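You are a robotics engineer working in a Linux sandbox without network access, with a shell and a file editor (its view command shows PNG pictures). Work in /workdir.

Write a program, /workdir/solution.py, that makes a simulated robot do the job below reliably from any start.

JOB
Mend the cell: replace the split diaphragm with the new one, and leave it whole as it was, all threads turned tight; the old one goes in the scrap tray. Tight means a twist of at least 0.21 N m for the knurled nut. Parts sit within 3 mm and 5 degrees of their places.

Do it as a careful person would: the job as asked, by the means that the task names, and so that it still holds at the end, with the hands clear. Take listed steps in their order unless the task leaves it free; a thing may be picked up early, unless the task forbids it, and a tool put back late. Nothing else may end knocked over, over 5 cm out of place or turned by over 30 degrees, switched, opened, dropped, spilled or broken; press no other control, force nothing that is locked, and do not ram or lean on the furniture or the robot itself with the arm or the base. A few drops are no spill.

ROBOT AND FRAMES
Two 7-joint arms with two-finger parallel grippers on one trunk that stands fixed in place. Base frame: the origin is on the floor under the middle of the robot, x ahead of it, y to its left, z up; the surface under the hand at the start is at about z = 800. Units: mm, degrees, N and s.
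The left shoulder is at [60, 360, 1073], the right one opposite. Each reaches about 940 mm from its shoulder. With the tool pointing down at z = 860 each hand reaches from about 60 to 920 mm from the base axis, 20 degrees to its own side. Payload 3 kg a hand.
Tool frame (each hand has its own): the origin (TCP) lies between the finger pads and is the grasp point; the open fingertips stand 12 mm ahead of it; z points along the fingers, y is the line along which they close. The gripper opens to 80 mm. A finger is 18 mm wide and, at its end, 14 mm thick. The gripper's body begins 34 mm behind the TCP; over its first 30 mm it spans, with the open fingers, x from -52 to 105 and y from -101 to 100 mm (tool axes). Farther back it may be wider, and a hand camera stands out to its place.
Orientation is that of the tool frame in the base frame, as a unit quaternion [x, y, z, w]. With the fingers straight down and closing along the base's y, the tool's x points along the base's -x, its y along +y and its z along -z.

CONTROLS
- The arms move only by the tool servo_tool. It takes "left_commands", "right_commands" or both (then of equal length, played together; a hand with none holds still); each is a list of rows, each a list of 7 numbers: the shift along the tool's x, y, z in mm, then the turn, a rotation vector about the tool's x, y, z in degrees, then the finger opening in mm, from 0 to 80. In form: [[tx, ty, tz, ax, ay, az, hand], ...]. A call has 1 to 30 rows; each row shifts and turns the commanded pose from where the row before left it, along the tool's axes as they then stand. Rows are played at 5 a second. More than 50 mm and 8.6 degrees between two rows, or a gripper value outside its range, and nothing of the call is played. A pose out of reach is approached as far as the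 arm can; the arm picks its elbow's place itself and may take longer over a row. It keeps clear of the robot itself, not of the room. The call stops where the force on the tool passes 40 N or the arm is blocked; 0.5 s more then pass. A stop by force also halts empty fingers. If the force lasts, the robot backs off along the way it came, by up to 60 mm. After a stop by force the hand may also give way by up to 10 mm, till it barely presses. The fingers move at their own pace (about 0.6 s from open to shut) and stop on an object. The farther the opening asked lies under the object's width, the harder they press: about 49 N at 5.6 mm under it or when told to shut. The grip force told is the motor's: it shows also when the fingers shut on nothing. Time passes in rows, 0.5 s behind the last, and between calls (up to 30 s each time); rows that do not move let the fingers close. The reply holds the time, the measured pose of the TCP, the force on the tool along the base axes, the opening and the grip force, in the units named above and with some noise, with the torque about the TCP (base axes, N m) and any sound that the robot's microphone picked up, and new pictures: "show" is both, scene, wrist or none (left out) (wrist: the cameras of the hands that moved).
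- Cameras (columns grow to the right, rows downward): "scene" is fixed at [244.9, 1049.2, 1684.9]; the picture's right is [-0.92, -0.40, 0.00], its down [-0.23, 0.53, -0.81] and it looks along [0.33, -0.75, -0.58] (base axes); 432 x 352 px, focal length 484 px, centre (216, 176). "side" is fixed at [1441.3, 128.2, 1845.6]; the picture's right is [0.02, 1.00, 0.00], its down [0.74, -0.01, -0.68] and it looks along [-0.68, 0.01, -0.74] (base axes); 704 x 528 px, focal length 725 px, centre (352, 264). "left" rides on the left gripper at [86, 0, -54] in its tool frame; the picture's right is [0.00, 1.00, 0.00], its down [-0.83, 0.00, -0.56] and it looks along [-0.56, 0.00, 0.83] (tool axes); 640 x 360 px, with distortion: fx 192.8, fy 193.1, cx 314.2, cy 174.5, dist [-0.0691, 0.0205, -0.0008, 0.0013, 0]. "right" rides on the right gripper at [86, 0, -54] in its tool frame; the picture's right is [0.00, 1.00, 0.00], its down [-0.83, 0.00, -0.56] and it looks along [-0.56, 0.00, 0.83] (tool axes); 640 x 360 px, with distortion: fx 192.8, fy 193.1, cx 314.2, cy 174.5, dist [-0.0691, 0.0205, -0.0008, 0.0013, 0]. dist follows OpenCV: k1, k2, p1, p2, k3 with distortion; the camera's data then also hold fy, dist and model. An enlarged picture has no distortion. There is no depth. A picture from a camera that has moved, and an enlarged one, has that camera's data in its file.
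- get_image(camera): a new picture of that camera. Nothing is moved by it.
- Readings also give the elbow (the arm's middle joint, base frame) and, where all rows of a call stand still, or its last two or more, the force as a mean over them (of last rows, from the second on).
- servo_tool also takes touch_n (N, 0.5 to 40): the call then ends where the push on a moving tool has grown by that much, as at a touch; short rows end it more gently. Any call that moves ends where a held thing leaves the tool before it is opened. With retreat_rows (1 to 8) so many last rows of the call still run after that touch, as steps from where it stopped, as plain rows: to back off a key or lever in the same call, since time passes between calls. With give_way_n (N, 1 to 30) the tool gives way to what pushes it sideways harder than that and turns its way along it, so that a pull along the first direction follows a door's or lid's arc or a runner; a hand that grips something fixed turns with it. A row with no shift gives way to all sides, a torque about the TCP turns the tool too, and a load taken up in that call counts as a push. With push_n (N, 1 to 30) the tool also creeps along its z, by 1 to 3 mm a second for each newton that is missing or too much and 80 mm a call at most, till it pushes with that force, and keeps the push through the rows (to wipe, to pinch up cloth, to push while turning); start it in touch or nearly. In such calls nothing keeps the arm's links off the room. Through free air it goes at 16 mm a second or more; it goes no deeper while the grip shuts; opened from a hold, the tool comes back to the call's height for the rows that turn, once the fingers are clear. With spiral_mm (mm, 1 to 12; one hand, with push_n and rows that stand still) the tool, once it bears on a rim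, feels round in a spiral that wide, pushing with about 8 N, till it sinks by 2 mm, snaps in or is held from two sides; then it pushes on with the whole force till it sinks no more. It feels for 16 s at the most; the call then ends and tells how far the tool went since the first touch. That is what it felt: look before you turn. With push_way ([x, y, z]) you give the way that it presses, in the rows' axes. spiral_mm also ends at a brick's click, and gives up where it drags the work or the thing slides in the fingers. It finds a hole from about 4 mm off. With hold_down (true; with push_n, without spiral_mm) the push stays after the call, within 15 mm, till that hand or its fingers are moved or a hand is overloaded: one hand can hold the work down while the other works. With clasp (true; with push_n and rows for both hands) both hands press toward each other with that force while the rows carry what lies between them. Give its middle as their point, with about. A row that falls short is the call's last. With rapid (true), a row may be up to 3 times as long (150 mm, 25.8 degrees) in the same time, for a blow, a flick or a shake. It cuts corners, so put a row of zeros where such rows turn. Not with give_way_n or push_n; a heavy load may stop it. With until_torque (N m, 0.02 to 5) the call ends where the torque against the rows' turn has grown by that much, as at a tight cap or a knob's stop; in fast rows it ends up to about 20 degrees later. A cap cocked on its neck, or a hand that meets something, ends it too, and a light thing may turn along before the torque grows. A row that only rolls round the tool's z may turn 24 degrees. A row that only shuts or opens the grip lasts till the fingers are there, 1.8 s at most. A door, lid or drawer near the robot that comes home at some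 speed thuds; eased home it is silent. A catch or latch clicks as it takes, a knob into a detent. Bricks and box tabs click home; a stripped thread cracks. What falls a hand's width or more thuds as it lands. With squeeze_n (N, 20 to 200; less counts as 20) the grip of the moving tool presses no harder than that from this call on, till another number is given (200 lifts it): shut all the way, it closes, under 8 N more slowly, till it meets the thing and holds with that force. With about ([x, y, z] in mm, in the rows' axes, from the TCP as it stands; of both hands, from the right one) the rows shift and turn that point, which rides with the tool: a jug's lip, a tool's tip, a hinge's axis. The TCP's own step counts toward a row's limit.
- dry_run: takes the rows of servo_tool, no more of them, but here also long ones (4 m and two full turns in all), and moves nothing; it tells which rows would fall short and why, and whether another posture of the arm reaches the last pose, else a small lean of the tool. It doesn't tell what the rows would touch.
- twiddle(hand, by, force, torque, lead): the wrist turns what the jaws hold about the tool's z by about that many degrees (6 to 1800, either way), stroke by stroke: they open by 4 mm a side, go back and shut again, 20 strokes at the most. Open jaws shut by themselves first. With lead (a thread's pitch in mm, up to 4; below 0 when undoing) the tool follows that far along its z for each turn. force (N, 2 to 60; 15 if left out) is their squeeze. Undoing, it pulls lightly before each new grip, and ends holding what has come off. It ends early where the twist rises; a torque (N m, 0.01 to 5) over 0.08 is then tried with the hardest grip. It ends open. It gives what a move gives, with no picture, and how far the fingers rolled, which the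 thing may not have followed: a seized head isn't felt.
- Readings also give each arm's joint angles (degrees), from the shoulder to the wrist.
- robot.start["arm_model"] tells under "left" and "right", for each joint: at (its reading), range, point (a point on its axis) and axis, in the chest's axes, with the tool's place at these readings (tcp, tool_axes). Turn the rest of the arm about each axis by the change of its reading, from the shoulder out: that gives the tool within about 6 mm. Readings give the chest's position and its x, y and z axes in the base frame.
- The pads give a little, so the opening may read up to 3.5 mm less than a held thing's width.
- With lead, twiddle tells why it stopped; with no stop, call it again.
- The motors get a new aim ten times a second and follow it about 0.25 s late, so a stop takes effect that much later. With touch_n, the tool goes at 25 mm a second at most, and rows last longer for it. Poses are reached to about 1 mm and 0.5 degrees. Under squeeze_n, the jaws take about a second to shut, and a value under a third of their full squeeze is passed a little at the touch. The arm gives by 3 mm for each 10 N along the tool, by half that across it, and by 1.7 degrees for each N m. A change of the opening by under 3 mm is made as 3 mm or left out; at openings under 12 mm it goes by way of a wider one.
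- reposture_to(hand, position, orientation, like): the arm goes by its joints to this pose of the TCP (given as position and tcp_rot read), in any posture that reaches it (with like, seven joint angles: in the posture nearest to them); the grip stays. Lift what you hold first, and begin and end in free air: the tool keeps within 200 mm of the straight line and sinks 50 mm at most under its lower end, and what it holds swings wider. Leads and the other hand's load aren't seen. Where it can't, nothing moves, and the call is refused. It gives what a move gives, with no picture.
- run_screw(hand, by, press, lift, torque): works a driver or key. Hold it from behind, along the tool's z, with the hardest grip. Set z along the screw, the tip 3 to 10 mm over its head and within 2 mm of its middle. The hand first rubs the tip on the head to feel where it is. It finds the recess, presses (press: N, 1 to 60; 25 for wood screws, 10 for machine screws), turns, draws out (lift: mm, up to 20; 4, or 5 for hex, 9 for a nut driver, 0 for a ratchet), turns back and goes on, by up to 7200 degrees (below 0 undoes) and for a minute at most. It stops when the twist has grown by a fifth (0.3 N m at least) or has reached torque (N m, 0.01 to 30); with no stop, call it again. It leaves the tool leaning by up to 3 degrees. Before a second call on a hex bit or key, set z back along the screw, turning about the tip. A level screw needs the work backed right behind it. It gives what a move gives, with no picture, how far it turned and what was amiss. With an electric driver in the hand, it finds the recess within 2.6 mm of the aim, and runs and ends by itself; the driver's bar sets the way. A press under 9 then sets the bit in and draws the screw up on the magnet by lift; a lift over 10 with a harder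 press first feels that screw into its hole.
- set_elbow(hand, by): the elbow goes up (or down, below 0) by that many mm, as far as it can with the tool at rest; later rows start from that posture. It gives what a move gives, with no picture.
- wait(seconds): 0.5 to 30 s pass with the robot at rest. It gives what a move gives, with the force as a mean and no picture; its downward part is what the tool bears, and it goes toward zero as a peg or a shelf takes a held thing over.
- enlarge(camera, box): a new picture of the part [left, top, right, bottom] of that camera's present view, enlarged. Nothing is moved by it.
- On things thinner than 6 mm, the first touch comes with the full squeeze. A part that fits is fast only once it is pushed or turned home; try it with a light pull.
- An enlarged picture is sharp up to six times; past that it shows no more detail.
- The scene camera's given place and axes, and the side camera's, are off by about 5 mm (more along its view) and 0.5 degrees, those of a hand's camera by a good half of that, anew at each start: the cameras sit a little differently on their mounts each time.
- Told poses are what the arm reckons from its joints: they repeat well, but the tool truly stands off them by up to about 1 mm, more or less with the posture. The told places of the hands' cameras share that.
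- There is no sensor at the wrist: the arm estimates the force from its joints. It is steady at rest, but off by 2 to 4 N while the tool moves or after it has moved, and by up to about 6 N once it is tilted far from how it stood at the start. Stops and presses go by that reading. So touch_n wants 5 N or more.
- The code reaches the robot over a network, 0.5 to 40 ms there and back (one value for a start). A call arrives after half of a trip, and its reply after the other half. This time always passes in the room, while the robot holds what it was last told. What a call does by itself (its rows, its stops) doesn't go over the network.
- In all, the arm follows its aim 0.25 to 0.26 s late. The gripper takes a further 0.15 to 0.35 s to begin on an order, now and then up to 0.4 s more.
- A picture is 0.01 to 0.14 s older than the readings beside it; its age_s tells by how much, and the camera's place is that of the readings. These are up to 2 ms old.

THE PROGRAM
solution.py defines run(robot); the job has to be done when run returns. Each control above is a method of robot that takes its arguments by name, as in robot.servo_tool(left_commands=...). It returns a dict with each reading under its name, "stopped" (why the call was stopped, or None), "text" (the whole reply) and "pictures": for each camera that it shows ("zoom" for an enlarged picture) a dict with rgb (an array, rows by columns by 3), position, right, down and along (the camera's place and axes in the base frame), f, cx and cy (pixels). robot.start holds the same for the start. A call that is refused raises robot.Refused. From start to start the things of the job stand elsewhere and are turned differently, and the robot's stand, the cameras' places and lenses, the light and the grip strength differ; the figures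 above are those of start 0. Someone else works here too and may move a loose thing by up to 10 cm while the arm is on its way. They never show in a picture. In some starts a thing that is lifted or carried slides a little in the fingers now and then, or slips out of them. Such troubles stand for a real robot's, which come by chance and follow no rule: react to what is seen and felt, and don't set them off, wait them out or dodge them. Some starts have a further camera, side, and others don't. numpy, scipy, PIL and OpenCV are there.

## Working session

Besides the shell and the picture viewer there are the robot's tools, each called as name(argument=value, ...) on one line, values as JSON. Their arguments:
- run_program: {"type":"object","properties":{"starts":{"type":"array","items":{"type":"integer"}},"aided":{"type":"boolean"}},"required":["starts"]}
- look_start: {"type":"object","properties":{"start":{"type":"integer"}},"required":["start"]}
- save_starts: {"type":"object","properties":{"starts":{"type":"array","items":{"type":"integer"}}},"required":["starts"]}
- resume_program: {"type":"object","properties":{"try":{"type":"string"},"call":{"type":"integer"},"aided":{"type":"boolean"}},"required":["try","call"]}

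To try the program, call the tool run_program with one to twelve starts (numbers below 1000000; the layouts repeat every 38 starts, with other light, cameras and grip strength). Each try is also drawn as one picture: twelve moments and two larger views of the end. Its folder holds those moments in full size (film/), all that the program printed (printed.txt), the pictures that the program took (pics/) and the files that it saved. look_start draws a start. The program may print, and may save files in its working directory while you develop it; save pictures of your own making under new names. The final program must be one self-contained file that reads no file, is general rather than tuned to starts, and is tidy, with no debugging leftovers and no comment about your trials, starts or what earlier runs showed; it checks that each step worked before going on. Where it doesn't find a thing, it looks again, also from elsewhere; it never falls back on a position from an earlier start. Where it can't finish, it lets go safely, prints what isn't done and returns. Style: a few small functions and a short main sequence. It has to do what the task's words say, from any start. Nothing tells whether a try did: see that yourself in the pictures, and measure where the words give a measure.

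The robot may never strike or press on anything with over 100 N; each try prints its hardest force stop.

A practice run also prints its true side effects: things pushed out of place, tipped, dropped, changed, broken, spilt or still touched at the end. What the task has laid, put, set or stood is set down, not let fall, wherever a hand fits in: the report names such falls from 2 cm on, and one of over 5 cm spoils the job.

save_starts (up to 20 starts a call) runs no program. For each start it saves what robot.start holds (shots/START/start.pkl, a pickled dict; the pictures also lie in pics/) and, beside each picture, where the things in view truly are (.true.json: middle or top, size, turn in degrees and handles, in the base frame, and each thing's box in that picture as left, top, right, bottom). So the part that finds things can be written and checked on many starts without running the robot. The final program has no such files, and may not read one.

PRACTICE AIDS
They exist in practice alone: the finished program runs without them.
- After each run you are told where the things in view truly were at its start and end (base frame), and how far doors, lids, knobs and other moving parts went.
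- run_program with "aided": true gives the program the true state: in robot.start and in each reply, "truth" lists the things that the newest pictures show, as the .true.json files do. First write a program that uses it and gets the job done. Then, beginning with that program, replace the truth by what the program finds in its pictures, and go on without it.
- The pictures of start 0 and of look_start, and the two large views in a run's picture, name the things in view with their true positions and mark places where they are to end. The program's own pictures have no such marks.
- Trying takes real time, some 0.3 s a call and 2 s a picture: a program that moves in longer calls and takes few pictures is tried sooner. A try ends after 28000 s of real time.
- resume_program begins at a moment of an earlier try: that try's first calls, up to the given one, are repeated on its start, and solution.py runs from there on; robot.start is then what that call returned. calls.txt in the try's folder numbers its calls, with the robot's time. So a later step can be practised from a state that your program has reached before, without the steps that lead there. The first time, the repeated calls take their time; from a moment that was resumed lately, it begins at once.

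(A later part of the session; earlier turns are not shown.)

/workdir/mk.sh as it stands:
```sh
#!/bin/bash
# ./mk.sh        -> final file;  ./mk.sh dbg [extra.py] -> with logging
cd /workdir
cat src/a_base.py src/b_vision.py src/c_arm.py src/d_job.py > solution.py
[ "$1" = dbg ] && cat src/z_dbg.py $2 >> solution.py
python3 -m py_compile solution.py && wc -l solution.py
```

```bash
cd /workdir && cat src/b_vision.py
```

```text
# Vision

class View:
    """A picture of a hand's camera. `mount` corrects the told camera pose: three turns and three shifts."""

    def __init__(self, picture, mount, grey=None):
        self.picture, self.mount, self.grey = picture, mount, grey
        self.axes = np.array([picture['right'], picture['down'], picture['along']], float)
        self.eye = picture['position'] + mount[3:] @ self.axes

    @cached_property
    def rgb(self):
        return np.asarray(self.picture['rgb'], np.float32)

    @cached_property
    def smooth(self):
        return cv2.GaussianBlur(self.rgb, (0, 0), 1)

    def project(self, points, mount=None):
        lens, mount = self.picture, self.mount if mount is None else mount
        local = (points - lens['position']) @ self.axes.T - mount[3:]
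        local = local @ Rotation.from_rotvec(mount[:3], degrees=True).as_matrix()
        x, y = np.moveaxis(np.clip(local[..., :2] / np.maximum(local[..., 2:], 1e-3), -3, 3), -1, 0)
        if 'dist' in lens:
            k1, k2, p1, p2, k3 = lens['dist']
            r2 = x * x + y * y
            k = 1 + r2 * (k1 + r2 * (k2 + r2 * k3))
            x, y = x * k + 2 * p1 * x * y + p2 * (r2 + 2 * x * x), y * k + p1 * (r2 + 2 * y * y) + 2 * p2 * x * y
        return np.stack([lens['f'] * x + lens['cx'], lens.get('fy', lens['f']) * y + lens['cy']], -1) - 0.5

    def cast(self, points, height):
        """Where the lines of sight through the points meet a level plane."""
        return self.eye + (points - self.eye) * (height - self.eye[2]) / (points[..., 2:] - self.eye[2])

    def misses(self, points, place):
        """By how much the lines of sight through the points miss a place."""
        rays = points - self.eye
        return np.linalg.norm(np.cross(rays, place[:3] - self.eye), axis=-1) / np.linalg.norm(rays, axis=-1)

    def sample(self, points):
        """The colours seen at a grid of points; NaN outside the picture."""
        return pixels_at(self.rgb, self.project(points))

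    def shows(self, colour, points):
        red, green, blue = np.moveaxis(np.log(self.sample(points) + 8) - np.log(self.grey + 8), -1, 0)
        tint = np.stack([red - green - (green - blue) / 2, green - blue, (red + green + blue) / 3], -1)
        return ((tint > colour[0]) & (tint < colour[1])).all(-1).astype(np.float32)

    def normals(self, edges, mount=None):
        """The pixels of an outline, and its normals there."""
        pixels, neighbours = np.moveaxis(self.project(edges, mount), 1, 0)
        normals = (neighbours - pixels)[:, ::-1] * [1, -1]
        return pixels, normals / (np.linalg.norm(normals, axis=1, keepdims=True) + 1e-12)

    def agreement(self, edges):
        """For each point of an outline: 1 where the picture has an edge along it, -1 where one runs across it."""
        pixels, normals = self.normals(edges)
        ways = np.stack([normals, normals[:, ::-1] * [1, -1]])
        ahead, behind = (np.log(pixels_at(self.smooth, pixels + sign * ways) + 20) for sign in (1, -1))
        along, across = np.nan_to_num(((ahead - behind) ** 2).sum(2))
        return (along - across) / (along + across + 0.004)

    def nearest_edges(self, edges, reach, mount):
        """For each point of an outline: the edge in the picture within `reach` mm, its normal and a weight."""
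        pixels, normals = self.normals(edges, mount)
        span = max(2, reach * self.picture['f'] / np.linalg.norm(edges[:, 0] - self.eye, axis=1).mean())
        steps = np.arange(-int(2 * span) - 2, int(2 * span) + 3) / 2
        across = pixels_at(self.smooth, pixels[:, None] + steps[:, None] * normals[:, None], cv2.INTER_CUBIC)
        slope = np.linalg.norm(across[:, 2:] - across[:, :-2], axis=2) / (20 + across.mean((1, 2)))[:, None]
        slope = np.nan_to_num(slope)
        before, here, after = slope[:, :-2], slope[:, 1:-1], slope[:, 2:]
        merit = (here >= before) * (here > after) * here * np.exp(-(steps[2:-2] / span) ** 2)
        best = np.arange(len(edges)), merit.argmax(1)
        offsets = (steps[2:-2] + 0.25 * (before - after) / np.minimum(before - 2 * here + after, -1e-9))[best]
        weights = (merit[best] > 0.02) * np.minimum(1, here[best] / 0.15)
        return pixels + np.where(weights > 0, offsets, 0)[:, None] * normals, normals, weights


def lowered(picture, by):
    return {**picture, 'position': np.subtract(picture['position'], [0, 0, by])}


def pixels_at(image, places, interpolation=cv2.INTER_LINEAR):
    return cv2.remap(image, places.astype(np.float32), None, interpolation, borderValue=(np.nan,) * 3)


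def grid(centre, half, step):
    """A level square of points; its rows run along x and its columns along y."""
    offsets = step * np.arange(-int(half / step), int(half / step) + 1)
    return centre[:3] + np.stack(np.meshgrid(offsets, offsets, [0.0], indexing='ij'), -1)[:, :, 0]


def edge_field(view, points):
    """The edges on a grid as complex numbers: their angle is twice that of the slope, their size up to 1."""
    along_x, along_y = np.gradient(cv2.GaussianBlur(np.log(view.sample(points) + 20), (0, 0), 1), axis=(0, 1))
    field = np.nan_to_num(((along_x + 1j * along_y) ** 2).sum(2))
    return field / (np.abs(field) + 0.002)


def correlate(field, kernel):
    return cv2.filter2D(field.real, -1, kernel.real) + cv2.filter2D(field.imag, -1, kernel.imag)


def rim_score(view, points, radii):
    """How well round edges of these radii fit about each point of a grid, from -1 to 1."""
    step = np.linalg.norm(points[1, 0] - points[0, 0])
    offsets = grid(np.zeros(3), max(radii) / step + 4, 1) @ [1, 1j, 0]
    bands = [np.exp(-(np.abs(offsets) - radius / step) ** 2) for radius in radii]
    kernel = np.mean([band / band.sum() for band in bands], 0) * np.exp(2j * np.angle(offsets))
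    return correlate(edge_field(view, points), kernel)


def outline_score(view, points, edges, middle):
    """How well an outline fits when its middle is slid to each point of a grid."""
    edges = (view.cast(edges, middle[2]) - middle) / (points[1, 0, 0] - points[0, 0, 0])
    cells = np.round(edges[:, 0, :2]).astype(int)
    size = np.abs(cells).max(initial=0) + 2
    kernel = np.zeros((2 * size + 1,) * 2, complex)
    np.add.at(kernel, tuple(cells.T + size), -np.exp(2j * np.angle((edges[:, 1] - edges[:, 0]) @ [1, 1j, 0])))
    return cv2.GaussianBlur(correlate(edge_field(view, points), kernel / np.sqrt(len(cells) + 1)), (0, 0), 0.8)


def match(views, part, guess, half, oval):
    """Slides a part about a guess, with two views also up and down: the best score within `half`, and its pose."""
    middle, step = middle_of(part, guess), part.width / 48
    points, results = grid(middle, half + 0.7 * part.width, step), []
    outside = apart(points, middle) > half
    scores = [outline_score(view, points, placed(outline(part, guess, view.eye) * [1, oval, 1], guess), middle)
              for view in views]
    for rise in np.outer(np.arange(-6, 7, 1.5) if len(views) > 1 else 0, [0, 0, 1]):
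        shifts = [np.round((middle - view.cast(middle + rise, middle[2]))[:2] / step).astype(int) for view in views]
        total = np.where(outside, -np.inf, sum(np.roll(score, shift, (0, 1)) for score, shift in zip(scores, shifts)))
        results.append((total.max(), guess + np.r_[points.reshape(-1, 3)[total.argmax()] + rise - middle, 0, 0, 0]))
    return max(results, key=FIRST)


def band_mean(mask, points, inner, outer):
    """The mean of a mask between two radii about each point of a grid."""
    step = points[1, 0, 0] - points[0, 0, 0]
    distance = np.linalg.norm(grid(np.zeros(3), outer, step), axis=2)
    band = ((distance >= inner) & (distance <= outer)).astype(np.float32)
    return cv2.filter2D(mask, -1, band / band.sum())


def peaks(points, score, count, spacing):
    """The points of a grid with the highest scores, at least `spacing` from each other."""
    score, found = score.copy(), []
    for _ in range(count):
        found.append(points[np.unravel_index(score.argmax(), score.shape)])
        score[apart(points, found[-1]) < spacing] = -np.inf
    return found


def best_triangle(points, score, yaws):
    """The pose at which three peaks of the score stand around it as the studs do, and the lowest of them."""
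    step = points[1, 0, 0] - points[0, 0, 0]
    score = cv2.dilate(score, np.ones((2 * int(2.5 / step) + 1,) * 2))
    totals = []
    for yaw in yaws:
        shifts = np.round(three_around(level_pose((0, 0), 0, yaw))[:, :2] / step).astype(int)
        totals.append(np.min([np.roll(score, -shift, (0, 1)) for shift in shifts], 0))
    turn, row, column = np.unravel_index(np.argmax(totals), np.shape(totals))
    return level_pose(points[row, column], points[0, 0, 2], yaws[turn]), totals[turn][row, column]


def fit(views, model, guess, leeway, reaches=(1, 0.6, 0.4, 0.4)):
    """Draws a model onto the edges in the views; gives its values and the share of its outline that was found.

    model(values) gives its outline for each view and the camera's mount; `leeway` is how far each value may be off.
    """
    values, stiffness = np.array(guess, float), 1 / np.square(leeway)
    for reach in reaches:
        outlines, mount = model(values)
        matches = [view.nearest_edges(edges, reach, mount) for view, edges in zip(views, outlines)]
        targets, normals, strength = (np.concatenate(column) for column in zip(*matches))

        def misses(trial):
            outlines, mount = model(trial)
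            pixels = np.concatenate([view.project(edges[:, 0], mount) for view, edges in zip(views, outlines)])
            return ((pixels - targets) * normals).sum(1)

        miss, change = misses(values), np.zeros(len(values))
        slopes = np.stack([(misses(values + 0.01 * unit) - miss) / 0.01 for unit in np.eye(len(values))], 1)
        for scale in np.maximum(0.5, 2 * reach * 0.8 ** np.arange(12)):
            weighted = slopes.T * strength / (1 + ((miss + slopes @ change) / scale) ** 2) ** 2
            change = np.linalg.solve(weighted @ slopes + np.diag(stiffness),
                                     -weighted @ miss - (values - guess) * stiffness)
        values += change
    return values, np.mean((np.abs(miss + slopes @ change) < 1) & (strength > 0))


def turn_ears(view, pose):
    """The flange's pose, turned by the shortest way onto its three holes."""
    turns, points = np.arange(-60, 60, 1.5), placed(grid(np.array([0, 0, -13]), 75, 0.5), pose)
    score = cv2.dilate(rim_score(view, points, (4.7, 13.6)), np.ones((5, 5)))
    holes = np.round(STUD_CIRCLE * heading(turns[:, None] + [0, 120, 240]) / 0.5).astype(int) + len(points) // 2
    return spun(pose, turns[score[holes[..., 0], holes[..., 1]].sum(1).argmax()])


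def refine(views, part, pose, tilt, oval):
    """Fits a part's outline to the views, coarsely and then finely; gives the pose and each point's agreement."""
    def model(values):
        return [placed(edges, values) for edges in outlines], views[0].mount

    for reaches in ((part.width / 20, 1.2, 0.7), (0.8, 0.6, 0.4, 0.4)):
        outlines = [np.vstack([outline(part, pose, view.eye) * [1, oval, 1], ear_edges(part)]) for view in views]
        pose, _ = fit(views, model, pose, (3, 3, 3, tilt, tilt, 3 if part.ears else 0.01), reaches)
    agreement = np.concatenate([view.agreement(edges) for view, edges in zip(views, model(pose)[0])])
    return pose, agreement * (lowest(part, pose) > TABLE - 3)


def sight(views, part, guesses, half, tilt=1, oval=1, least=0.42, twins=()):
    """The pose of a part that lies within `half` of one of the guesses, or None if the views don't show it there.

    `twins` are the middles of like parts, which are not to be taken for it.
    """
    def distinct(pose):
        return all(np.linalg.norm(middle_of(part, pose) - twin) > 12 for twin in twins)

    def judged(start):
        starts = [start, turn_ears(views[0], start)] if part.ears else [start]
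        fits = [refine(views, part, pose, tilt, oval) for pose in starts]
        fits = [(pose, votes * distinct(pose)) for pose, votes in fits]
        return max(((votes.sum() / np.sqrt(len(votes)), votes.mean(), pose) for pose, votes in fits), key=FIRST)

    matches = sorted((match(views, part, guess, half, oval) for guess in guesses),
                     key=lambda result: (lowest(part, result[1]) < TABLE - part.radius / 4, -result[0]))
    results = [judged(guesses[0])] + [judged(pose) for _, pose in matches[:32]]
    if len(views) > 1 and part.soft:
        results.append(judged(overturned(part, max(results, key=FIRST)[2])))
    for jolt in np.random.default_rng(0).normal(0, (1.5, 1.5, 1.5, 4, 4, 0), (32 * (len(views) - 1), 6)):
        results.append(judged(max(results, key=FIRST)[2] + jolt))
    _, share, pose = max(results, key=FIRST)
    if part.ears:   # of the three ways that look alike, the one closest to the guess
        pose = spun(pose, 120 * round((guesses[0][5] - pose[5]) / 120))
    return pose if share > least else None


def tumbled(part, place):
    """Guesses at all the ways in which a part may lie about a place."""
    tilts = (0, 12, 25, 40, 56, 72, 90, 108, 126, 144, 162, 180)[:4 if part.ears else None]
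    return [tipped(part, raised(place, height), tilt, place[5] + yaw) for height in (-4, 8, 20) for tilt in tilts
            for yaw in np.arange(0, 360, 360 / int(1 + 28 * np.sin(np.radians(tilt))))]


def likely_places(view, part, centre, chance):
    """Up to three places, on the table or on the cell, that look most like the part in a wide view."""
    found = []
    for height in (TABLE, BODY + 10):
        points = grid(level_pose(centre, height + part.height), 480, 1.5)
        colour, radius = view.shows(part.colour, points), part.width / 2
        around = 0 if part.ears else band_mean(colour, points, radius + 8, radius + 16)
        patch = band_mean(colour, points, [0, *part.rims][-2], radius) - around / 2
        shape = 0.2 + np.maximum(rim_score(view, points, part.rims), 0)
        score = shape * patch * (patch > 0.15) * chance(view, points)
        found += [(score[apart(points, top) < 1].max(), top) for top in peaks(points, score, 3, 30)]
    found.sort(key=lambda result: -result[0])
    return [level_pose(top, top[2] - part.height / 2, centre[5]) for score, top in found[:3] if score > 0]


def sight_nuts(view, near):
    """The pose of the cell by its three nuts, their tops and how well they show."""
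    points = grid(level_pose(near, NUT_SEAT), 110, 0.5)
    score = rim_score(view, points, make_nut().rims)
    cell, merit = best_triangle(points, score, near[5] + np.arange(-60, 60, 3))
    tops = [peaks(points, np.where(apart(points, top) < 8, score, -1), 1, 1)[0] for top in three_around(cell)]
    return cell, np.array(tops), merit


def sight_cell(view, centre):
    """The rough pose of the cell: of the orange patches as large as its plate, the one that shows three nuts."""
    points = grid(level_pose(centre, PLATE), 450, 3)
    orange = view.shows(ORANGE, points)
    score = band_mean(orange, points, 60, 95) - band_mean(orange, points, 125, 150)
    cell, _, merit = max((sight_nuts(view, level_pose(point, NUT_SEAT)) for point in peaks(points, score, 5, 100)),
                         key=lambda result: result[2])
    return cell if merit > 0.45 else None


def calibrate(views, cell, cell_leeway):
    """The camera's mount and the cell's pose that together explain the nuts in all views."""
    guess, leeway = np.r_[np.zeros(6), cell[[0, 1, 5]]], np.r_[[0.5] * 3, [4] * 3, [cell_leeway] * 3]
    seen = np.array([view.project(sight_nuts(view, cell)[1]) for view in views])
    rims = np.vstack([ring(radius) for radius in make_nut().rims])

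    def tops(values):
        return three_around(level_pose(values[6:], NUT_SEAT, values[8]))

    def misses(values):
        pixels = np.array([view.project(tops(values), values[:6]) for view in views])
        return np.r_[(pixels - seen).ravel(), (values - guess) / leeway]

    def model(values):
        return [np.vstack([rims + top for top in tops(values)])] * len(views), values[:6]

    values, share = fit(views, model, least_squares(misses, guess, loss='soft_l1').x, leeway)
    if share < 0.5:
        raise Setback('the nuts do not show clearly')
    return values[:6], level_pose(values[6:], NUT_SEAT, values[8])


def sight_tray(view, centre):
    """The pose of the scrap tray's rim: the red patch of its size that shows at the height of both rim and foot."""
    points = grid(level_pose(centre, TRAY_RIM), 550, 2)
    red = view.shows(RED, points) * view.shows(RED, points - [0, 0, TRAY_RIM - TABLE - 2])
    red = cv2.morphologyEx(red.astype(np.uint8), cv2.MORPH_CLOSE, np.ones((5, 5)))
    for contour in cv2.findContours(red, cv2.RETR_EXTERNAL, cv2.CHAIN_APPROX_NONE)[0]:
        middle, sides, yaw = cv2.minAreaRect(points[contour[:, 0, 1], contour[:, 0, 0], :2].astype(np.float32))
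        if np.abs(np.sort(sides) - TRAY_SIZE).max() < 14:
            return level_pose(middle, TRAY_RIM, yaw + 90 * (sides[0] > sides[1]))
    return None


def sight_leaflet(view, cell):
    """The pose of the middle of the leaflet's lower edge, which shows as a long dark line behind the cell."""
    back, sideways = np.arange(80, 320, 2.0), np.arange(-450, 451, 3.0)
    origin, results = level_pose(cell, TABLE + 1)[:3], []
    for yaw in np.arange(-35, 36):
        points = origin + back[:, None, None] * heading(yaw) + sideways[:, None] * heading(yaw + 90)
        light = np.log(view.sample(points).mean(2) + 8)
        line = np.clip(np.nan_to_num(np.minimum(light[:-8], light[8:]) - light[4:-4]), 0, 0.3)
        score = cv2.blur(line, (LEAFLET_WIDTH // 3, 1), borderType=cv2.BORDER_CONSTANT)
        results.append((score.max(), level_pose(peaks(points[4:-4], score, 1, 1)[0], TABLE, yaw)))
    return max(results, key=FIRST)[1]
```

```bash
cd /workdir && ./mk.sh && grep -n -i -E "open\(|pickle|truth|dbg|debug|imwrite|\.save" solution.py; awk 'length>120' solution.py | wc -l; python3 -m pyflakes solution.py 2>&1 | head; ls runs | tail -5
```

```text
1349 solution.py
0
python3.13: No module named pyflakes
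056_start5717
056_start5718
056_start5724
056_start5726
056_start5735
```

run_program(starts=[7600,7602,7603,7607,7609,7612,7614,7620,7625,7629,7633,7637])

```text
start 7600: the program ran to its end; ended at 903 s after 523 calls; force stops 0; side effects: none; picture: runs/057_start7600/film.png
truly, at the start (base frame, mm): new diaphragm middle [762.0, 31.0, 805.0], turned 168.0 degrees; clamp flange middle [743.0, 154.0, 869.0], turned -93.0 degrees; knurled nut middle [783.0, 151.0, 876.0], turned -93.0 degrees; knurled nut middle [700.0, 109.0, 876.0], turned -93.0 degrees; knurled nut middle [705.0, 203.0, 876.0], turned -93.0 degrees; split diaphragm middle [729.0, 154.0, 852.0], turned -93.0 degrees; scrap tray top [590.0, -39.0, 803.0], turned 157.0 degrees; scrap tray middle [590.0, -39.0, 815.0], turned 157.0 degrees; retest tray middle [624.0, -486.0, 817.0], turned -95.0 degrees
truly, at the end (base frame, mm): new diaphragm middle [729.0, 154.0, 852.0], turned -160.0 degrees; clamp flange middle [743.0, 154.0, 869.0], turned -93.0 degrees; knurled nut middle [783.0, 151.0, 876.0], turned -71.0 degrees; knurled nut middle [700.0, 109.0, 876.0], turned -80.0 degrees; knurled nut middle [705.0, 203.0, 876.0], turned -65.0 degrees; split diaphragm middle [591.0, -39.0, 809.0], turned -149.0 degrees; scrap tray top [591.0, -39.0, 803.0], turned 157.0 degrees; retest tray middle [624.0, -486.0, 817.0], turned -95.0 degrees
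A try to fit the new diaphragm failed: the fingers missed the new diaphragm.
A nut is tight: it withstood 0.43 N m.
A nut is tight: it withstood 0.41 N m.
A nut is tight: it withstood 0.46 N m.
The cell is mended.

start 7602: the program ran to its end; ended at 884 s after 519 calls; force stops 0; side effects: none; picture: runs/057_start7602/film.png
truly, at the start (base frame, mm): new diaphragm middle [672.0, 82.0, 805.0], turned 119.0 degrees; clamp flange middle [771.0, 225.0, 869.0], turned -83.0 degrees; knurled nut middle [811.0, 230.0, 876.0], turned -83.0 degrees; knurled nut middle [737.0, 174.0, 876.0], turned -83.0 degrees; knurled nut middle [726.0, 266.0, 876.0], turned -83.0 degrees; split diaphragm middle [758.0, 223.0, 852.0], turned -83.0 degrees; scrap tray top [787.0, -46.0, 803.0], turned -178.0 degrees; scrap tray middle [787.0, -46.0, 815.0], turned -178.0 degrees
truly, at the end (base frame, mm): new diaphragm middle [758.0, 223.0, 852.0], turned 100.0 degrees; clamp flange middle [771.0, 224.0, 869.0], turned -83.0 degrees; knurled nut middle [811.0, 230.0, 876.0], turned 12.0 degrees; knurled nut middle [737.0, 174.0, 876.0], turned -63.0 degrees; knurled nut middle [726.0, 266.0, 876.0], turned -58.0 degrees; split diaphragm middle [787.0, -45.0, 809.0], turned -66.0 degrees; scrap tray top [787.0, -47.0, 803.0], turned -178.0 degrees
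A try to screw a nut on failed: the fingers missed the nut.
A nut is tight: it withstood 0.40 N m.
A nut is tight: it withstood 0.44 N m.
A nut is tight: it withstood 0.46 N m.
The cell is mended.

start 7603: the program ran to its end; ended at 905 s after 512 calls; force stops 0; side effects: none; picture: runs/057_start7603/film.png
truly, at the start (base frame, mm): new diaphragm middle [616.0, -128.0, 805.0], turned 7.0 degrees; clamp flange middle [669.0, 28.0, 869.0], turned -93.0 degrees; knurled nut middle [709.0, 26.0, 876.0], turned -93.0 degrees; knurled nut middle [626.0, -16.0, 876.0], turned -93.0 degrees; knurled nut middle [631.0, 77.0, 876.0], turned -93.0 degrees; split diaphragm middle [655.0, 29.0, 852.0], turned -93.0 degrees; scrap tray top [616.0, -299.0, 803.0], turned -93.0 degrees; scrap tray middle [616.0, -299.0, 815.0], turned -93.0 degrees
truly, at the end (base frame, mm): new diaphragm middle [655.0, 29.0, 852.0], turned 64.0 degrees; clamp flange middle [669.0, 27.0, 869.0], turned -93.0 degrees; knurled nut middle [709.0, 26.0, 876.0], turned -68.0 degrees; knurled nut middle [626.0, -16.0, 876.0], turned -70.0 degrees; knurled nut middle [631.0, 77.0, 876.0], turned -86.0 degrees; split diaphragm middle [618.0, -299.0, 809.0], turned -102.0 degrees; scrap tray top [616.0, -300.0, 803.0], turned -93.0 degrees; retest tray middle [547.0, -611.0, 817.0], turned -95.0 degrees; scrap tray middle [616.0, -300.0, 815.0], turned -93.0 degrees
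truly, parts that move: lab balance tare button slides from 0 (shut) to 2 (open) mm: -0 at the start, -0 to -0 on the way, -0 at the end
A try to screw a nut on failed: the nut slipped out of the fingers.
A nut is tight: it withstood 0.44 N m.
A nut is tight: it withstood 0.47 N m.
A nut is tight: it withstood 0.46 N m.
The cell is mended.

start 7607: the program ran to its end; ended at 918 s after 527 calls; force stops 0; side effects: none; picture: runs/057_start7607/film.png
truly, at the start (base frame, mm): new diaphragm middle [864.0, 149.0, 805.0], turned 16.0 degrees; clamp flange middle [796.0, 294.0, 869.0], turned -83.0 degrees; knurled nut middle [836.0, 299.0, 876.0], turned -83.0 degrees; knurled nut middle [761.0, 243.0, 876.0], turned -83.0 degrees; knurled nut middle [750.0, 336.0, 876.0], turned -83.0 degrees; split diaphragm middle [782.0, 293.0, 852.0], turned -83.0 degrees; scrap tray top [692.0, 34.0, 803.0], turned -20.0 degrees; scrap tray middle [692.0, 34.0, 815.0], turned -20.0 degrees; retest tray middle [791.0, -356.0, 817.0], turned -85.0 degrees
truly, at the end (base frame, mm): new diaphragm middle [782.0, 293.0, 852.0], turned -16.0 degrees; clamp flange middle [795.0, 294.0, 869.0], turned -83.0 degrees; knurled nut middle [836.0, 299.0, 876.0], turned -46.0 degrees; knurled nut middle [761.0, 243.0, 876.0], turned -59.0 degrees; knurled nut middle [750.0, 336.0, 876.0], turned -54.0 degrees; split diaphragm middle [691.0, 35.0, 809.0], turned -148.0 degrees; scrap tray top [692.0, 34.0, 803.0], turned -20.0 degrees
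A nut is tight: it withstood 0.50 N m.
A nut is tight: it withstood 0.46 N m.
A nut is tight: it withstood 0.40 N m.
The cell is mended.

start 7609: the program ran to its end; ended at 1039 s after 634 calls; force stops 0; side effects: none; picture: runs/057_start7609/film.png
truly, at the start (base frame, mm): new diaphragm middle [784.0, -139.0, 805.0], turned 30.0 degrees; clamp flange middle [763.0, 44.0, 869.0], turned -93.0 degrees; knurled nut middle [804.0, 42.0, 876.0], turned -93.0 degrees; knurled nut middle [720.0, -1.0, 876.0], turned -93.0 degrees; knurled nut middle [725.0, 93.0, 876.0], turned -93.0 degrees; split diaphragm middle [750.0, 45.0, 852.0], turned -93.0 degrees; scrap tray top [712.0, -284.0, 803.0], turned -93.0 degrees; scrap tray middle [712.0, -284.0, 815.0], turned -93.0 degrees; retest tray middle [644.0, -596.0, 817.0], turned -95.0 degrees
truly, at the end (base frame, mm): new diaphragm middle [749.0, 45.0, 852.0], turned 27.0 degrees; clamp flange middle [763.0, 44.0, 869.0], turned -93.0 degrees; knurled nut middle [804.0, 42.0, 876.0], turned 8.0 degrees; knurled nut middle [720.0, -1.0, 876.0], turned -71.0 degrees; knurled nut middle [725.0, 93.0, 876.0], turned -61.0 degrees; split diaphragm middle [713.0, -284.0, 809.0], turned -92.0 degrees; scrap tray top [712.0, -284.0, 803.0], turned -93.0 degrees; retest tray middle [644.0, -596.0, 817.0], turned -95.0 degrees
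truly, parts that move: lab balance tare button slides from 0 (shut) to 2 (open) mm: -0 at the start, -0 to -0 on the way, -0 at the end
A try to fit the new diaphragm failed: the new diaphragm does not come free.
A nut is tight: it withstood 0.41 N m.
A nut is tight: it withstood 0.37 N m.
A nut is tight: it withstood 0.39 N m.
The cell is mended.

start 7612: the program ran to its end; ended at 905 s after 521 calls; force stops 0; side effects: none; picture: runs/057_start7612/film.png
truly, at the start (base frame, mm): new diaphragm middle [667.0, -98.0, 805.0], turned 60.0 degrees; clamp flange middle [645.0, 67.0, 869.0], turned -87.0 degrees; knurled nut middle [686.0, 69.0, 876.0], turned -87.0 degrees; knurled nut middle [607.0, 18.0, 876.0], turned -87.0 degrees; knurled nut middle [603.0, 112.0, 876.0], turned -87.0 degrees; split diaphragm middle [632.0, 66.0, 852.0], turned -87.0 degrees; scrap tray top [506.0, -115.0, 803.0], turned 64.0 degrees; scrap tray middle [506.0, -115.0, 815.0], turned 64.0 degrees; leaflet middle [832.0, 136.0, 933.0], turned -87.0 degrees
truly, at the end (base frame, mm): new diaphragm middle [632.0, 66.0, 852.0], turned 93.0 degrees; clamp flange middle [645.0, 67.0, 869.0], turned -87.0 degrees; knurled nut middle [686.0, 69.0, 876.0], turned -81.0 degrees; knurled nut middle [607.0, 18.0, 876.0], turned -62.0 degrees; knurled nut middle [603.0, 112.0, 876.0], turned -77.0 degrees; split diaphragm middle [506.0, -115.0, 809.0], turned -119.0 degrees; scrap tray top [506.0, -115.0, 803.0], turned 64.0 degrees; retest tray middle [590.0, -581.0, 817.0], turned -89.0 degrees
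A nut is tight: it withstood 0.46 N m.
A nut is tight: it withstood 0.44 N m.
A nut is tight: it withstood 0.47 N m.
The cell is mended.

start 7614: the program ran to its end; ended at 888 s after 513 calls; force stops 0; side effects: none; picture: runs/057_start7614/film.png
truly, at the start (base frame, mm): new diaphragm middle [512.0, -9.0, 805.0], turned -49.0 degrees; clamp flange middle [663.0, 250.0, 869.0], turned -85.0 degrees; knurled nut middle [704.0, 254.0, 876.0], turned -85.0 degrees; knurled nut middle [627.0, 200.0, 876.0], turned -85.0 degrees; knurled nut middle [619.0, 294.0, 876.0], turned -85.0 degrees; split diaphragm middle [650.0, 249.0, 852.0], turned -85.0 degrees; scrap tray top [723.0, 47.0, 803.0], turned -6.0 degrees; scrap tray middle [723.0, 47.0, 815.0], turned -6.0 degrees
truly, at the end (base frame, mm): new diaphragm middle [650.0, 250.0, 852.0], turned -1.0 degrees; clamp flange middle [664.0, 251.0, 869.0], turned -85.0 degrees; knurled nut middle [704.0, 254.0, 876.0], turned -57.0 degrees; knurled nut middle [627.0, 200.0, 876.0], turned -68.0 degrees; knurled nut middle [619.0, 294.0, 876.0], turned -60.0 degrees; split diaphragm middle [724.0, 48.0, 809.0], turned -135.0 degrees; scrap tray top [723.0, 47.0, 803.0], turned -6.0 degrees; retest tray middle [637.0, -399.0, 817.0], turned -87.0 degrees
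A nut is tight: it withstood 0.39 N m.
A nut is tight: it withstood 0.40 N m.
A nut is tight: it withstood 0.40 N m.
The cell is mended.

start 7620: the program ran to its end; ended at 893 s after 519 calls; force stops 0; side effects: none; picture: runs/057_start7620/film.png
truly, at the start (base frame, mm): new diaphragm middle [683.0, 108.0, 805.0], turned 130.0 degrees; clamp flange middle [761.0, 234.0, 869.0], turned -88.0 degrees; knurled nut middle [802.0, 235.0, 876.0], turned -88.0 degrees; knurled nut middle [723.0, 185.0, 876.0], turned -88.0 degrees; knurled nut middle [719.0, 279.0, 876.0], turned -88.0 degrees; split diaphragm middle [748.0, 233.0, 852.0], turned -88.0 degrees; scrap tray top [813.0, 44.0, 803.0], turned -6.0 degrees
truly, at the end (base frame, mm): new diaphragm middle [748.0, 233.0, 852.0], turned 69.0 degrees; clamp flange middle [761.0, 233.0, 869.0], turned -88.0 degrees; knurled nut middle [802.0, 235.0, 876.0], turned -63.0 degrees; knurled nut middle [723.0, 185.0, 876.0], turned -122.0 degrees; knurled nut middle [719.0, 279.0, 876.0], turned -61.0 degrees; split diaphragm middle [813.0, 44.0, 809.0], turned -70.0 degrees; scrap tray top [814.0, 43.0, 803.0], turned -6.0 degrees
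A try to fit the flange failed: the flange is not where it was expected.
A nut is tight: it withstood 0.45 N m.
A nut is tight: it withstood 0.43 N m.
A nut is tight: it withstood 0.48 N m.
The cell is mended.

start 7625: the program ran to its end; ended at 912 s after 527 calls; force stops 0; side effects: none; picture: runs/057_start7625/film.png
truly, at the start (base frame, mm): new diaphragm middle [541.0, -110.0, 805.0], turned -116.0 degrees; clamp flange middle [704.0, 174.0, 869.0], turned -92.0 degrees; knurled nut middle [744.0, 173.0, 876.0], turned -92.0 degrees; knurled nut middle [662.0, 129.0, 876.0], turned -92.0 degrees; knurled nut middle [665.0, 222.0, 876.0], turned -92.0 degrees; split diaphragm middle [691.0, 175.0, 852.0], turned -92.0 degrees; scrap tray top [687.0, -50.0, 803.0], turned 54.0 degrees; scrap tray middle [687.0, -50.0, 815.0], turned 54.0 degrees
truly, at the end (base frame, mm): new diaphragm middle [691.0, 175.0, 852.0], turned -76.0 degrees; clamp flange middle [704.0, 174.0, 869.0], turned -92.0 degrees; knurled nut middle [744.0, 173.0, 876.0], turned -68.0 degrees; knurled nut middle [662.0, 129.0, 876.0], turned -73.0 degrees; knurled nut middle [665.0, 222.0, 876.0], turned -65.0 degrees; split diaphragm middle [688.0, -49.0, 809.0], turned -67.0 degrees; scrap tray top [688.0, -50.0, 803.0], turned 54.0 degrees; retest tray middle [597.0, -468.0, 817.0], turned -94.0 degrees
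A nut is tight: it withstood 0.38 N m.
A nut is tight: it withstood 0.46 N m.
A nut is tight: it withstood 0.47 N m.
The cell is mended.

start 7629: the program ran to its end; ended at 941 s after 550 calls; force stops 0; side effects: none; picture: runs/057_start7629/film.png
truly, at the start (base frame, mm): new diaphragm middle [719.0, 19.0, 805.0], turned 24.0 degrees; clamp flange middle [766.0, 174.0, 869.0], turned -91.0 degrees; knurled nut middle [806.0, 174.0, 876.0], turned -91.0 degrees; knurled nut middle [725.0, 128.0, 876.0], turned -91.0 degrees; knurled nut middle [726.0, 222.0, 876.0], turned -91.0 degrees; split diaphragm middle [752.0, 175.0, 852.0], turned -91.0 degrees; scrap tray top [727.0, -155.0, 803.0], turned -91.0 degrees; scrap tray middle [727.0, -155.0, 815.0], turned -91.0 degrees; retest tray middle [673.0, -469.0, 817.0], turned -93.0 degrees
truly, at the end (base frame, mm): new diaphragm middle [752.0, 174.0, 852.0], turned -13.0 degrees; clamp flange middle [766.0, 174.0, 869.0], turned -91.0 degrees; knurled nut middle [806.0, 174.0, 876.0], turned -61.0 degrees; knurled nut middle [725.0, 128.0, 876.0], turned -67.0 degrees; knurled nut middle [726.0, 222.0, 876.0], turned -67.0 degrees; split diaphragm middle [728.0, -156.0, 809.0], turned -115.0 degrees; scrap tray top [728.0, -155.0, 803.0], turned -91.0 degrees; retest tray middle [673.0, -469.0, 817.0], turned -93.0 degrees
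truly, parts that move: lab balance tare button slides from 0 (shut) to 2 (open) mm: -0 at the start, -0 to -0 on the way, -0 at the end
A nut is tight: it withstood 0.37 N m.
A nut is tight: it withstood 0.38 N m.
A nut is tight: it withstood 0.38 N m.
The cell is mended.

start 7633: the program ran to its end; ended at 881 s after 520 calls; force stops 0; side effects: none; picture: runs/057_start7633/film.png
truly, at the start (base frame, mm): new diaphragm middle [767.0, 153.0, 805.0], turned -7.0 degrees; clamp flange middle [661.0, 60.0, 869.0], turned -90.0 degrees; knurled nut middle [702.0, 60.0, 876.0], turned -90.0 degrees; knurled nut middle [620.0, 13.0, 876.0], turned -90.0 degrees; knurled nut middle [621.0, 107.0, 876.0], turned -90.0 degrees; split diaphragm middle [648.0, 60.0, 852.0], turned -90.0 degrees; scrap tray top [626.0, -270.0, 803.0], turned -90.0 degrees; scrap tray middle [626.0, -270.0, 815.0], turned -90.0 degrees
truly, at the end (base frame, mm): new diaphragm middle [647.0, 60.0, 852.0], turned -62.0 degrees; clamp flange middle [661.0, 60.0, 869.0], turned -90.0 degrees; knurled nut middle [702.0, 60.0, 876.0], turned -71.0 degrees; knurled nut middle [620.0, 13.0, 876.0], turned -74.0 degrees; knurled nut middle [621.0, 107.0, 876.0], turned -75.0 degrees; split diaphragm middle [626.0, -270.0, 809.0], turned -93.0 degrees; scrap tray top [626.0, -270.0, 803.0], turned -90.0 degrees; retest tray middle [574.0, -585.0, 817.0], turned -92.0 degrees
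truly, parts that move: lab balance tare button slides from 0 (shut) to 2 (open) mm: -0 at the start, -0 to -0 on the way, -0 at the end
A nut is tight: it withstood 0.42 N m.
A nut is tight: it withstood 0.37 N m.
A nut is tight: it withstood 0.44 N m.
The cell is mended.

start 7637: the program ran to its end; ended at 1078 s after 717 calls; force stops 0; side effects: none; picture: runs/057_start7637/film.png
truly, at the start (base frame, mm): new diaphragm middle [604.0, -85.0, 805.0], turned -174.0 degrees; clamp flange middle [745.0, -4.0, 869.0], turned -96.0 degrees; knurled nut middle [786.0, -9.0, 876.0], turned -96.0 degrees; knurled nut middle [700.0, -46.0, 876.0], turned -96.0 degrees; knurled nut middle [711.0, 46.0, 876.0], turned -96.0 degrees; split diaphragm middle [732.0, -3.0, 852.0], turned -96.0 degrees; scrap tray top [704.0, -287.0, 803.0], turned 12.0 degrees; scrap tray middle [704.0, -287.0, 815.0], turned 12.0 degrees
truly, at the end (base frame, mm): new diaphragm middle [732.0, -3.0, 852.0], turned -170.0 degrees; clamp flange middle [746.0, -5.0, 869.0], turned -96.0 degrees; knurled nut middle [786.0, -9.0, 876.0], turned 8.0 degrees; knurled nut middle [700.0, -46.0, 876.0], turned -72.0 degrees; knurled nut middle [711.0, 46.0, 876.0], turned -82.0 degrees; split diaphragm middle [704.0, -286.0, 809.0], turned -171.0 degrees; scrap tray top [704.0, -287.0, 803.0], turned 12.0 degrees; retest tray middle [591.0, -636.0, 817.0], turned -98.0 degrees
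truly, parts that move: lab balance tare button slides from 0 (shut) to 2 (open) mm: -0 at the start, -0 to -0 on the way, -0 at the end
A try to fit the flange failed: the fingers missed the flange.
A nut is tight: it withstood 0.45 N m.
A nut is tight: it withstood 0.46 N m.
A try to tighten a nut failed: a nut does not come tight.
A nut is tight: it withstood 0.45 N m.
The cell is mended.
```

View /workdir/runs/057_start7603/film.png

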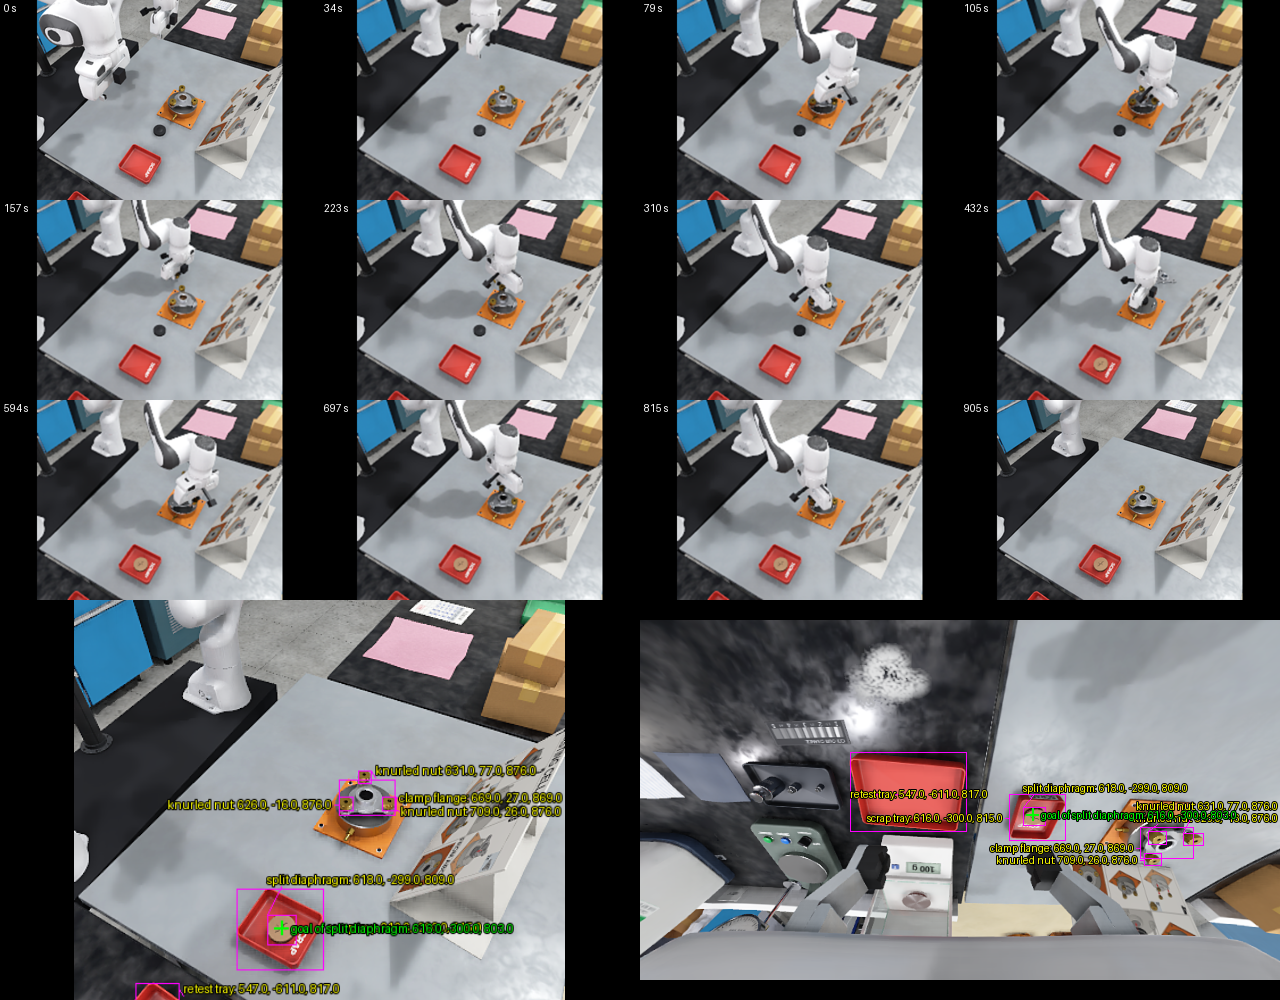

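View /workdir/runs/057_start7637/film.png

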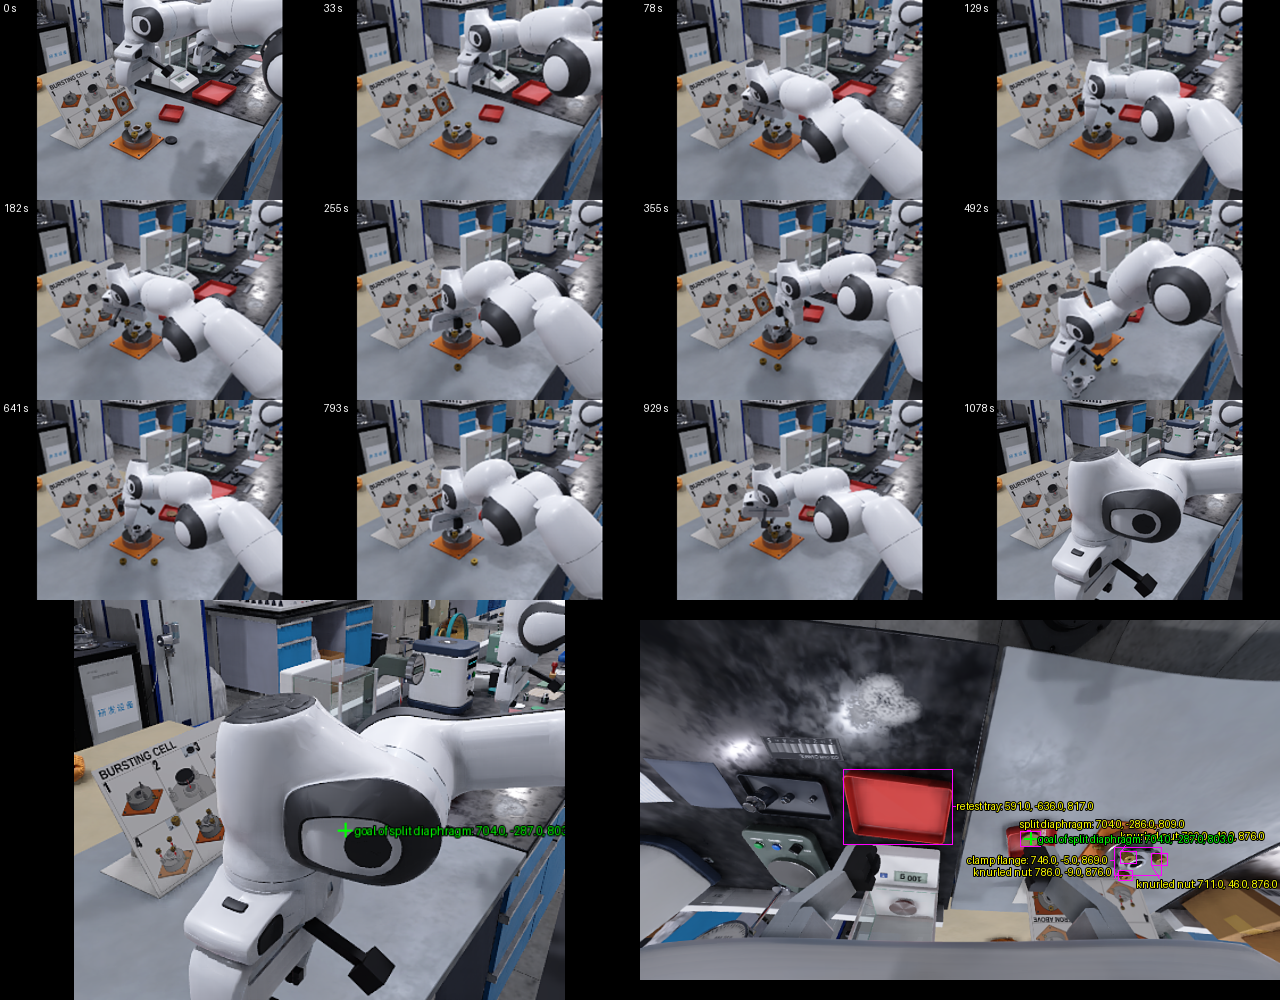

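```bash
cd /workdir && cp solution.py old/solution_057.py && ls -d runs/038* && cat runs/038*/printed.txt | cut -c1-200 | tail -40; cat rs.sh; ls *.py
```

```text
runs/038_start784
   [-0.03 -0.26 -0.44 -0.45] [(876.0, -46.0)]
   [-0.17 -0.37  0.11 -0.06] [(876.0, -34.0)]
   [-0.04  0.08 -0.04  0.04] [(876.0, -21.0)]
   after [(876.0, -21.0)]
nut 1 way -1 idle 0.13 [(876.0, -21.0)]
   [-0.13 -0.01  0.2   0.03] [(876.0, -33.0)]
   [0.19 0.16 0.34 0.37] [(876.0, -43.0)]
   [0.33 0.13 0.26 0.02] [(876.0, -44.0)]
   [-0.04  0.02  0.1   0.26] [(876.0, -44.0)]
   [0.4  0.57 0.58 0.44] [(876.0, -49.0)]
   after [(876.0, -49.0)]
nut 2 way 1 idle 0.15 [(876.0, -54.0)]
   [-0.34 -0.39 -0.26 -0.19] [(876.0, -42.0)]
   [-0.02 -0.14  0.07  0.02] [(876.0, -30.0)]
   [ 0.06 -0.01  0.08 -0.03] [(876.0, -18.0)]
   [ 0.06 -0.03 -0.   -0.  ] [(876.0, -6.0)]
   [ 0.04 -0.07 -0.1  -0.08] [(876.0, 7.0)]
   after [(876.0, 7.0)]
nut 2 way -1 idle 0.12 [(876.0, 7.0)]
   [-0.01  0.03 -0.02 -0.1 ] [(876.0, -6.0)]
   [-0.    0.02 -0.    0.03] [(876.0, -18.0)]
   [ 0.02  0.05 -0.02  0.1 ] [(876.0, -30.0)]
   [ 0.07  0.15  0.13 -0.02] [(876.0, -42.0)]
   [0.2  0.39 0.4  0.31] [(876.0, -48.0)]
   after [(876.0, -48.0)]
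nut 0 way 1 idle 0.14 [(876.0, -37.0)]
   [-0.08 -0.26 -0.61 -0.39] [(876.0, -34.0)]
   [-0.27 -0.23 -0.18 -0.02] [(876.0, -21.0)]
   [-0.03 -0.12  0.05 -0.04] [(876.0, -8.0)]
   [ 0.02 -0.05  0.01 -0.24] [(876.0, 4.0)]
   [-0.06  0.09 -0.03  0.04] [(876.0, 16.0)]
   after [(876.0, 16.0)]
nut 0 way -1 idle 0.13 [(876.0, 16.0)]
   [ 0.    0.05 -0.01  0.14] [(876.0, 4.0)]
   [0.   0.08 0.14 0.07] [(876.0, -8.0)]
   [0.05 0.08 0.05 0.17] [(876.0, -20.0)]
   [0.27 0.2  0.35 0.31] [(876.0, -30.0)]
   [0.31 0.21 0.14 0.06] [(876.0, -30.0)]
   after [(876.0, -30.0)]
The cell is mended.
#!/bin/bash
# ./rs.sh RUN CALL [extra.py]: a debug build that goes on from a saved state
cd /workdir
python3 -c "
import base64,zlib,sys
print('import base64 as _b, zlib as _z\n_RESUME = _pk.loads(_z.decompress(_b.b64decode(%r)))' % base64.b64encode(zlib.compress(open('runs/$1/state_$2.pkl','rb').read())))" > /tmp/resume.py
./mk.sh dbg "/tmp/resume.py $3"
e1.py
e2.py
e3.py
e4.py
e5.py
e6.py
e7.py
e8.py
ed.py
exp_drop.py
exp_flip.py
exp_grip.py
exp_ins.py
exp_lean.py
exp_lost.py
exp_rel.py
exp_slip.py
exp_soft.py
exp_stop.py
exp_t1.py
exp_t2.py
exp_up.py
exp_up2.py
feas.py
g1.py
g2.py
g3.py
gen.py
gen2.py
ins.py
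lib.py
lk.py
lk2.py
mkset.py
mkwide.py
mock.py
mont.py
off.py
one.py
pm.py
reg.py
reg2.py
reg3.py
solution.py
st.py
summ.py
summ2.py
tv.py
tv2.py
tv3.py
tw.py
two.py
v1.py
vis.py
vw.py
vw2.py
wide.py
zoom.py
```

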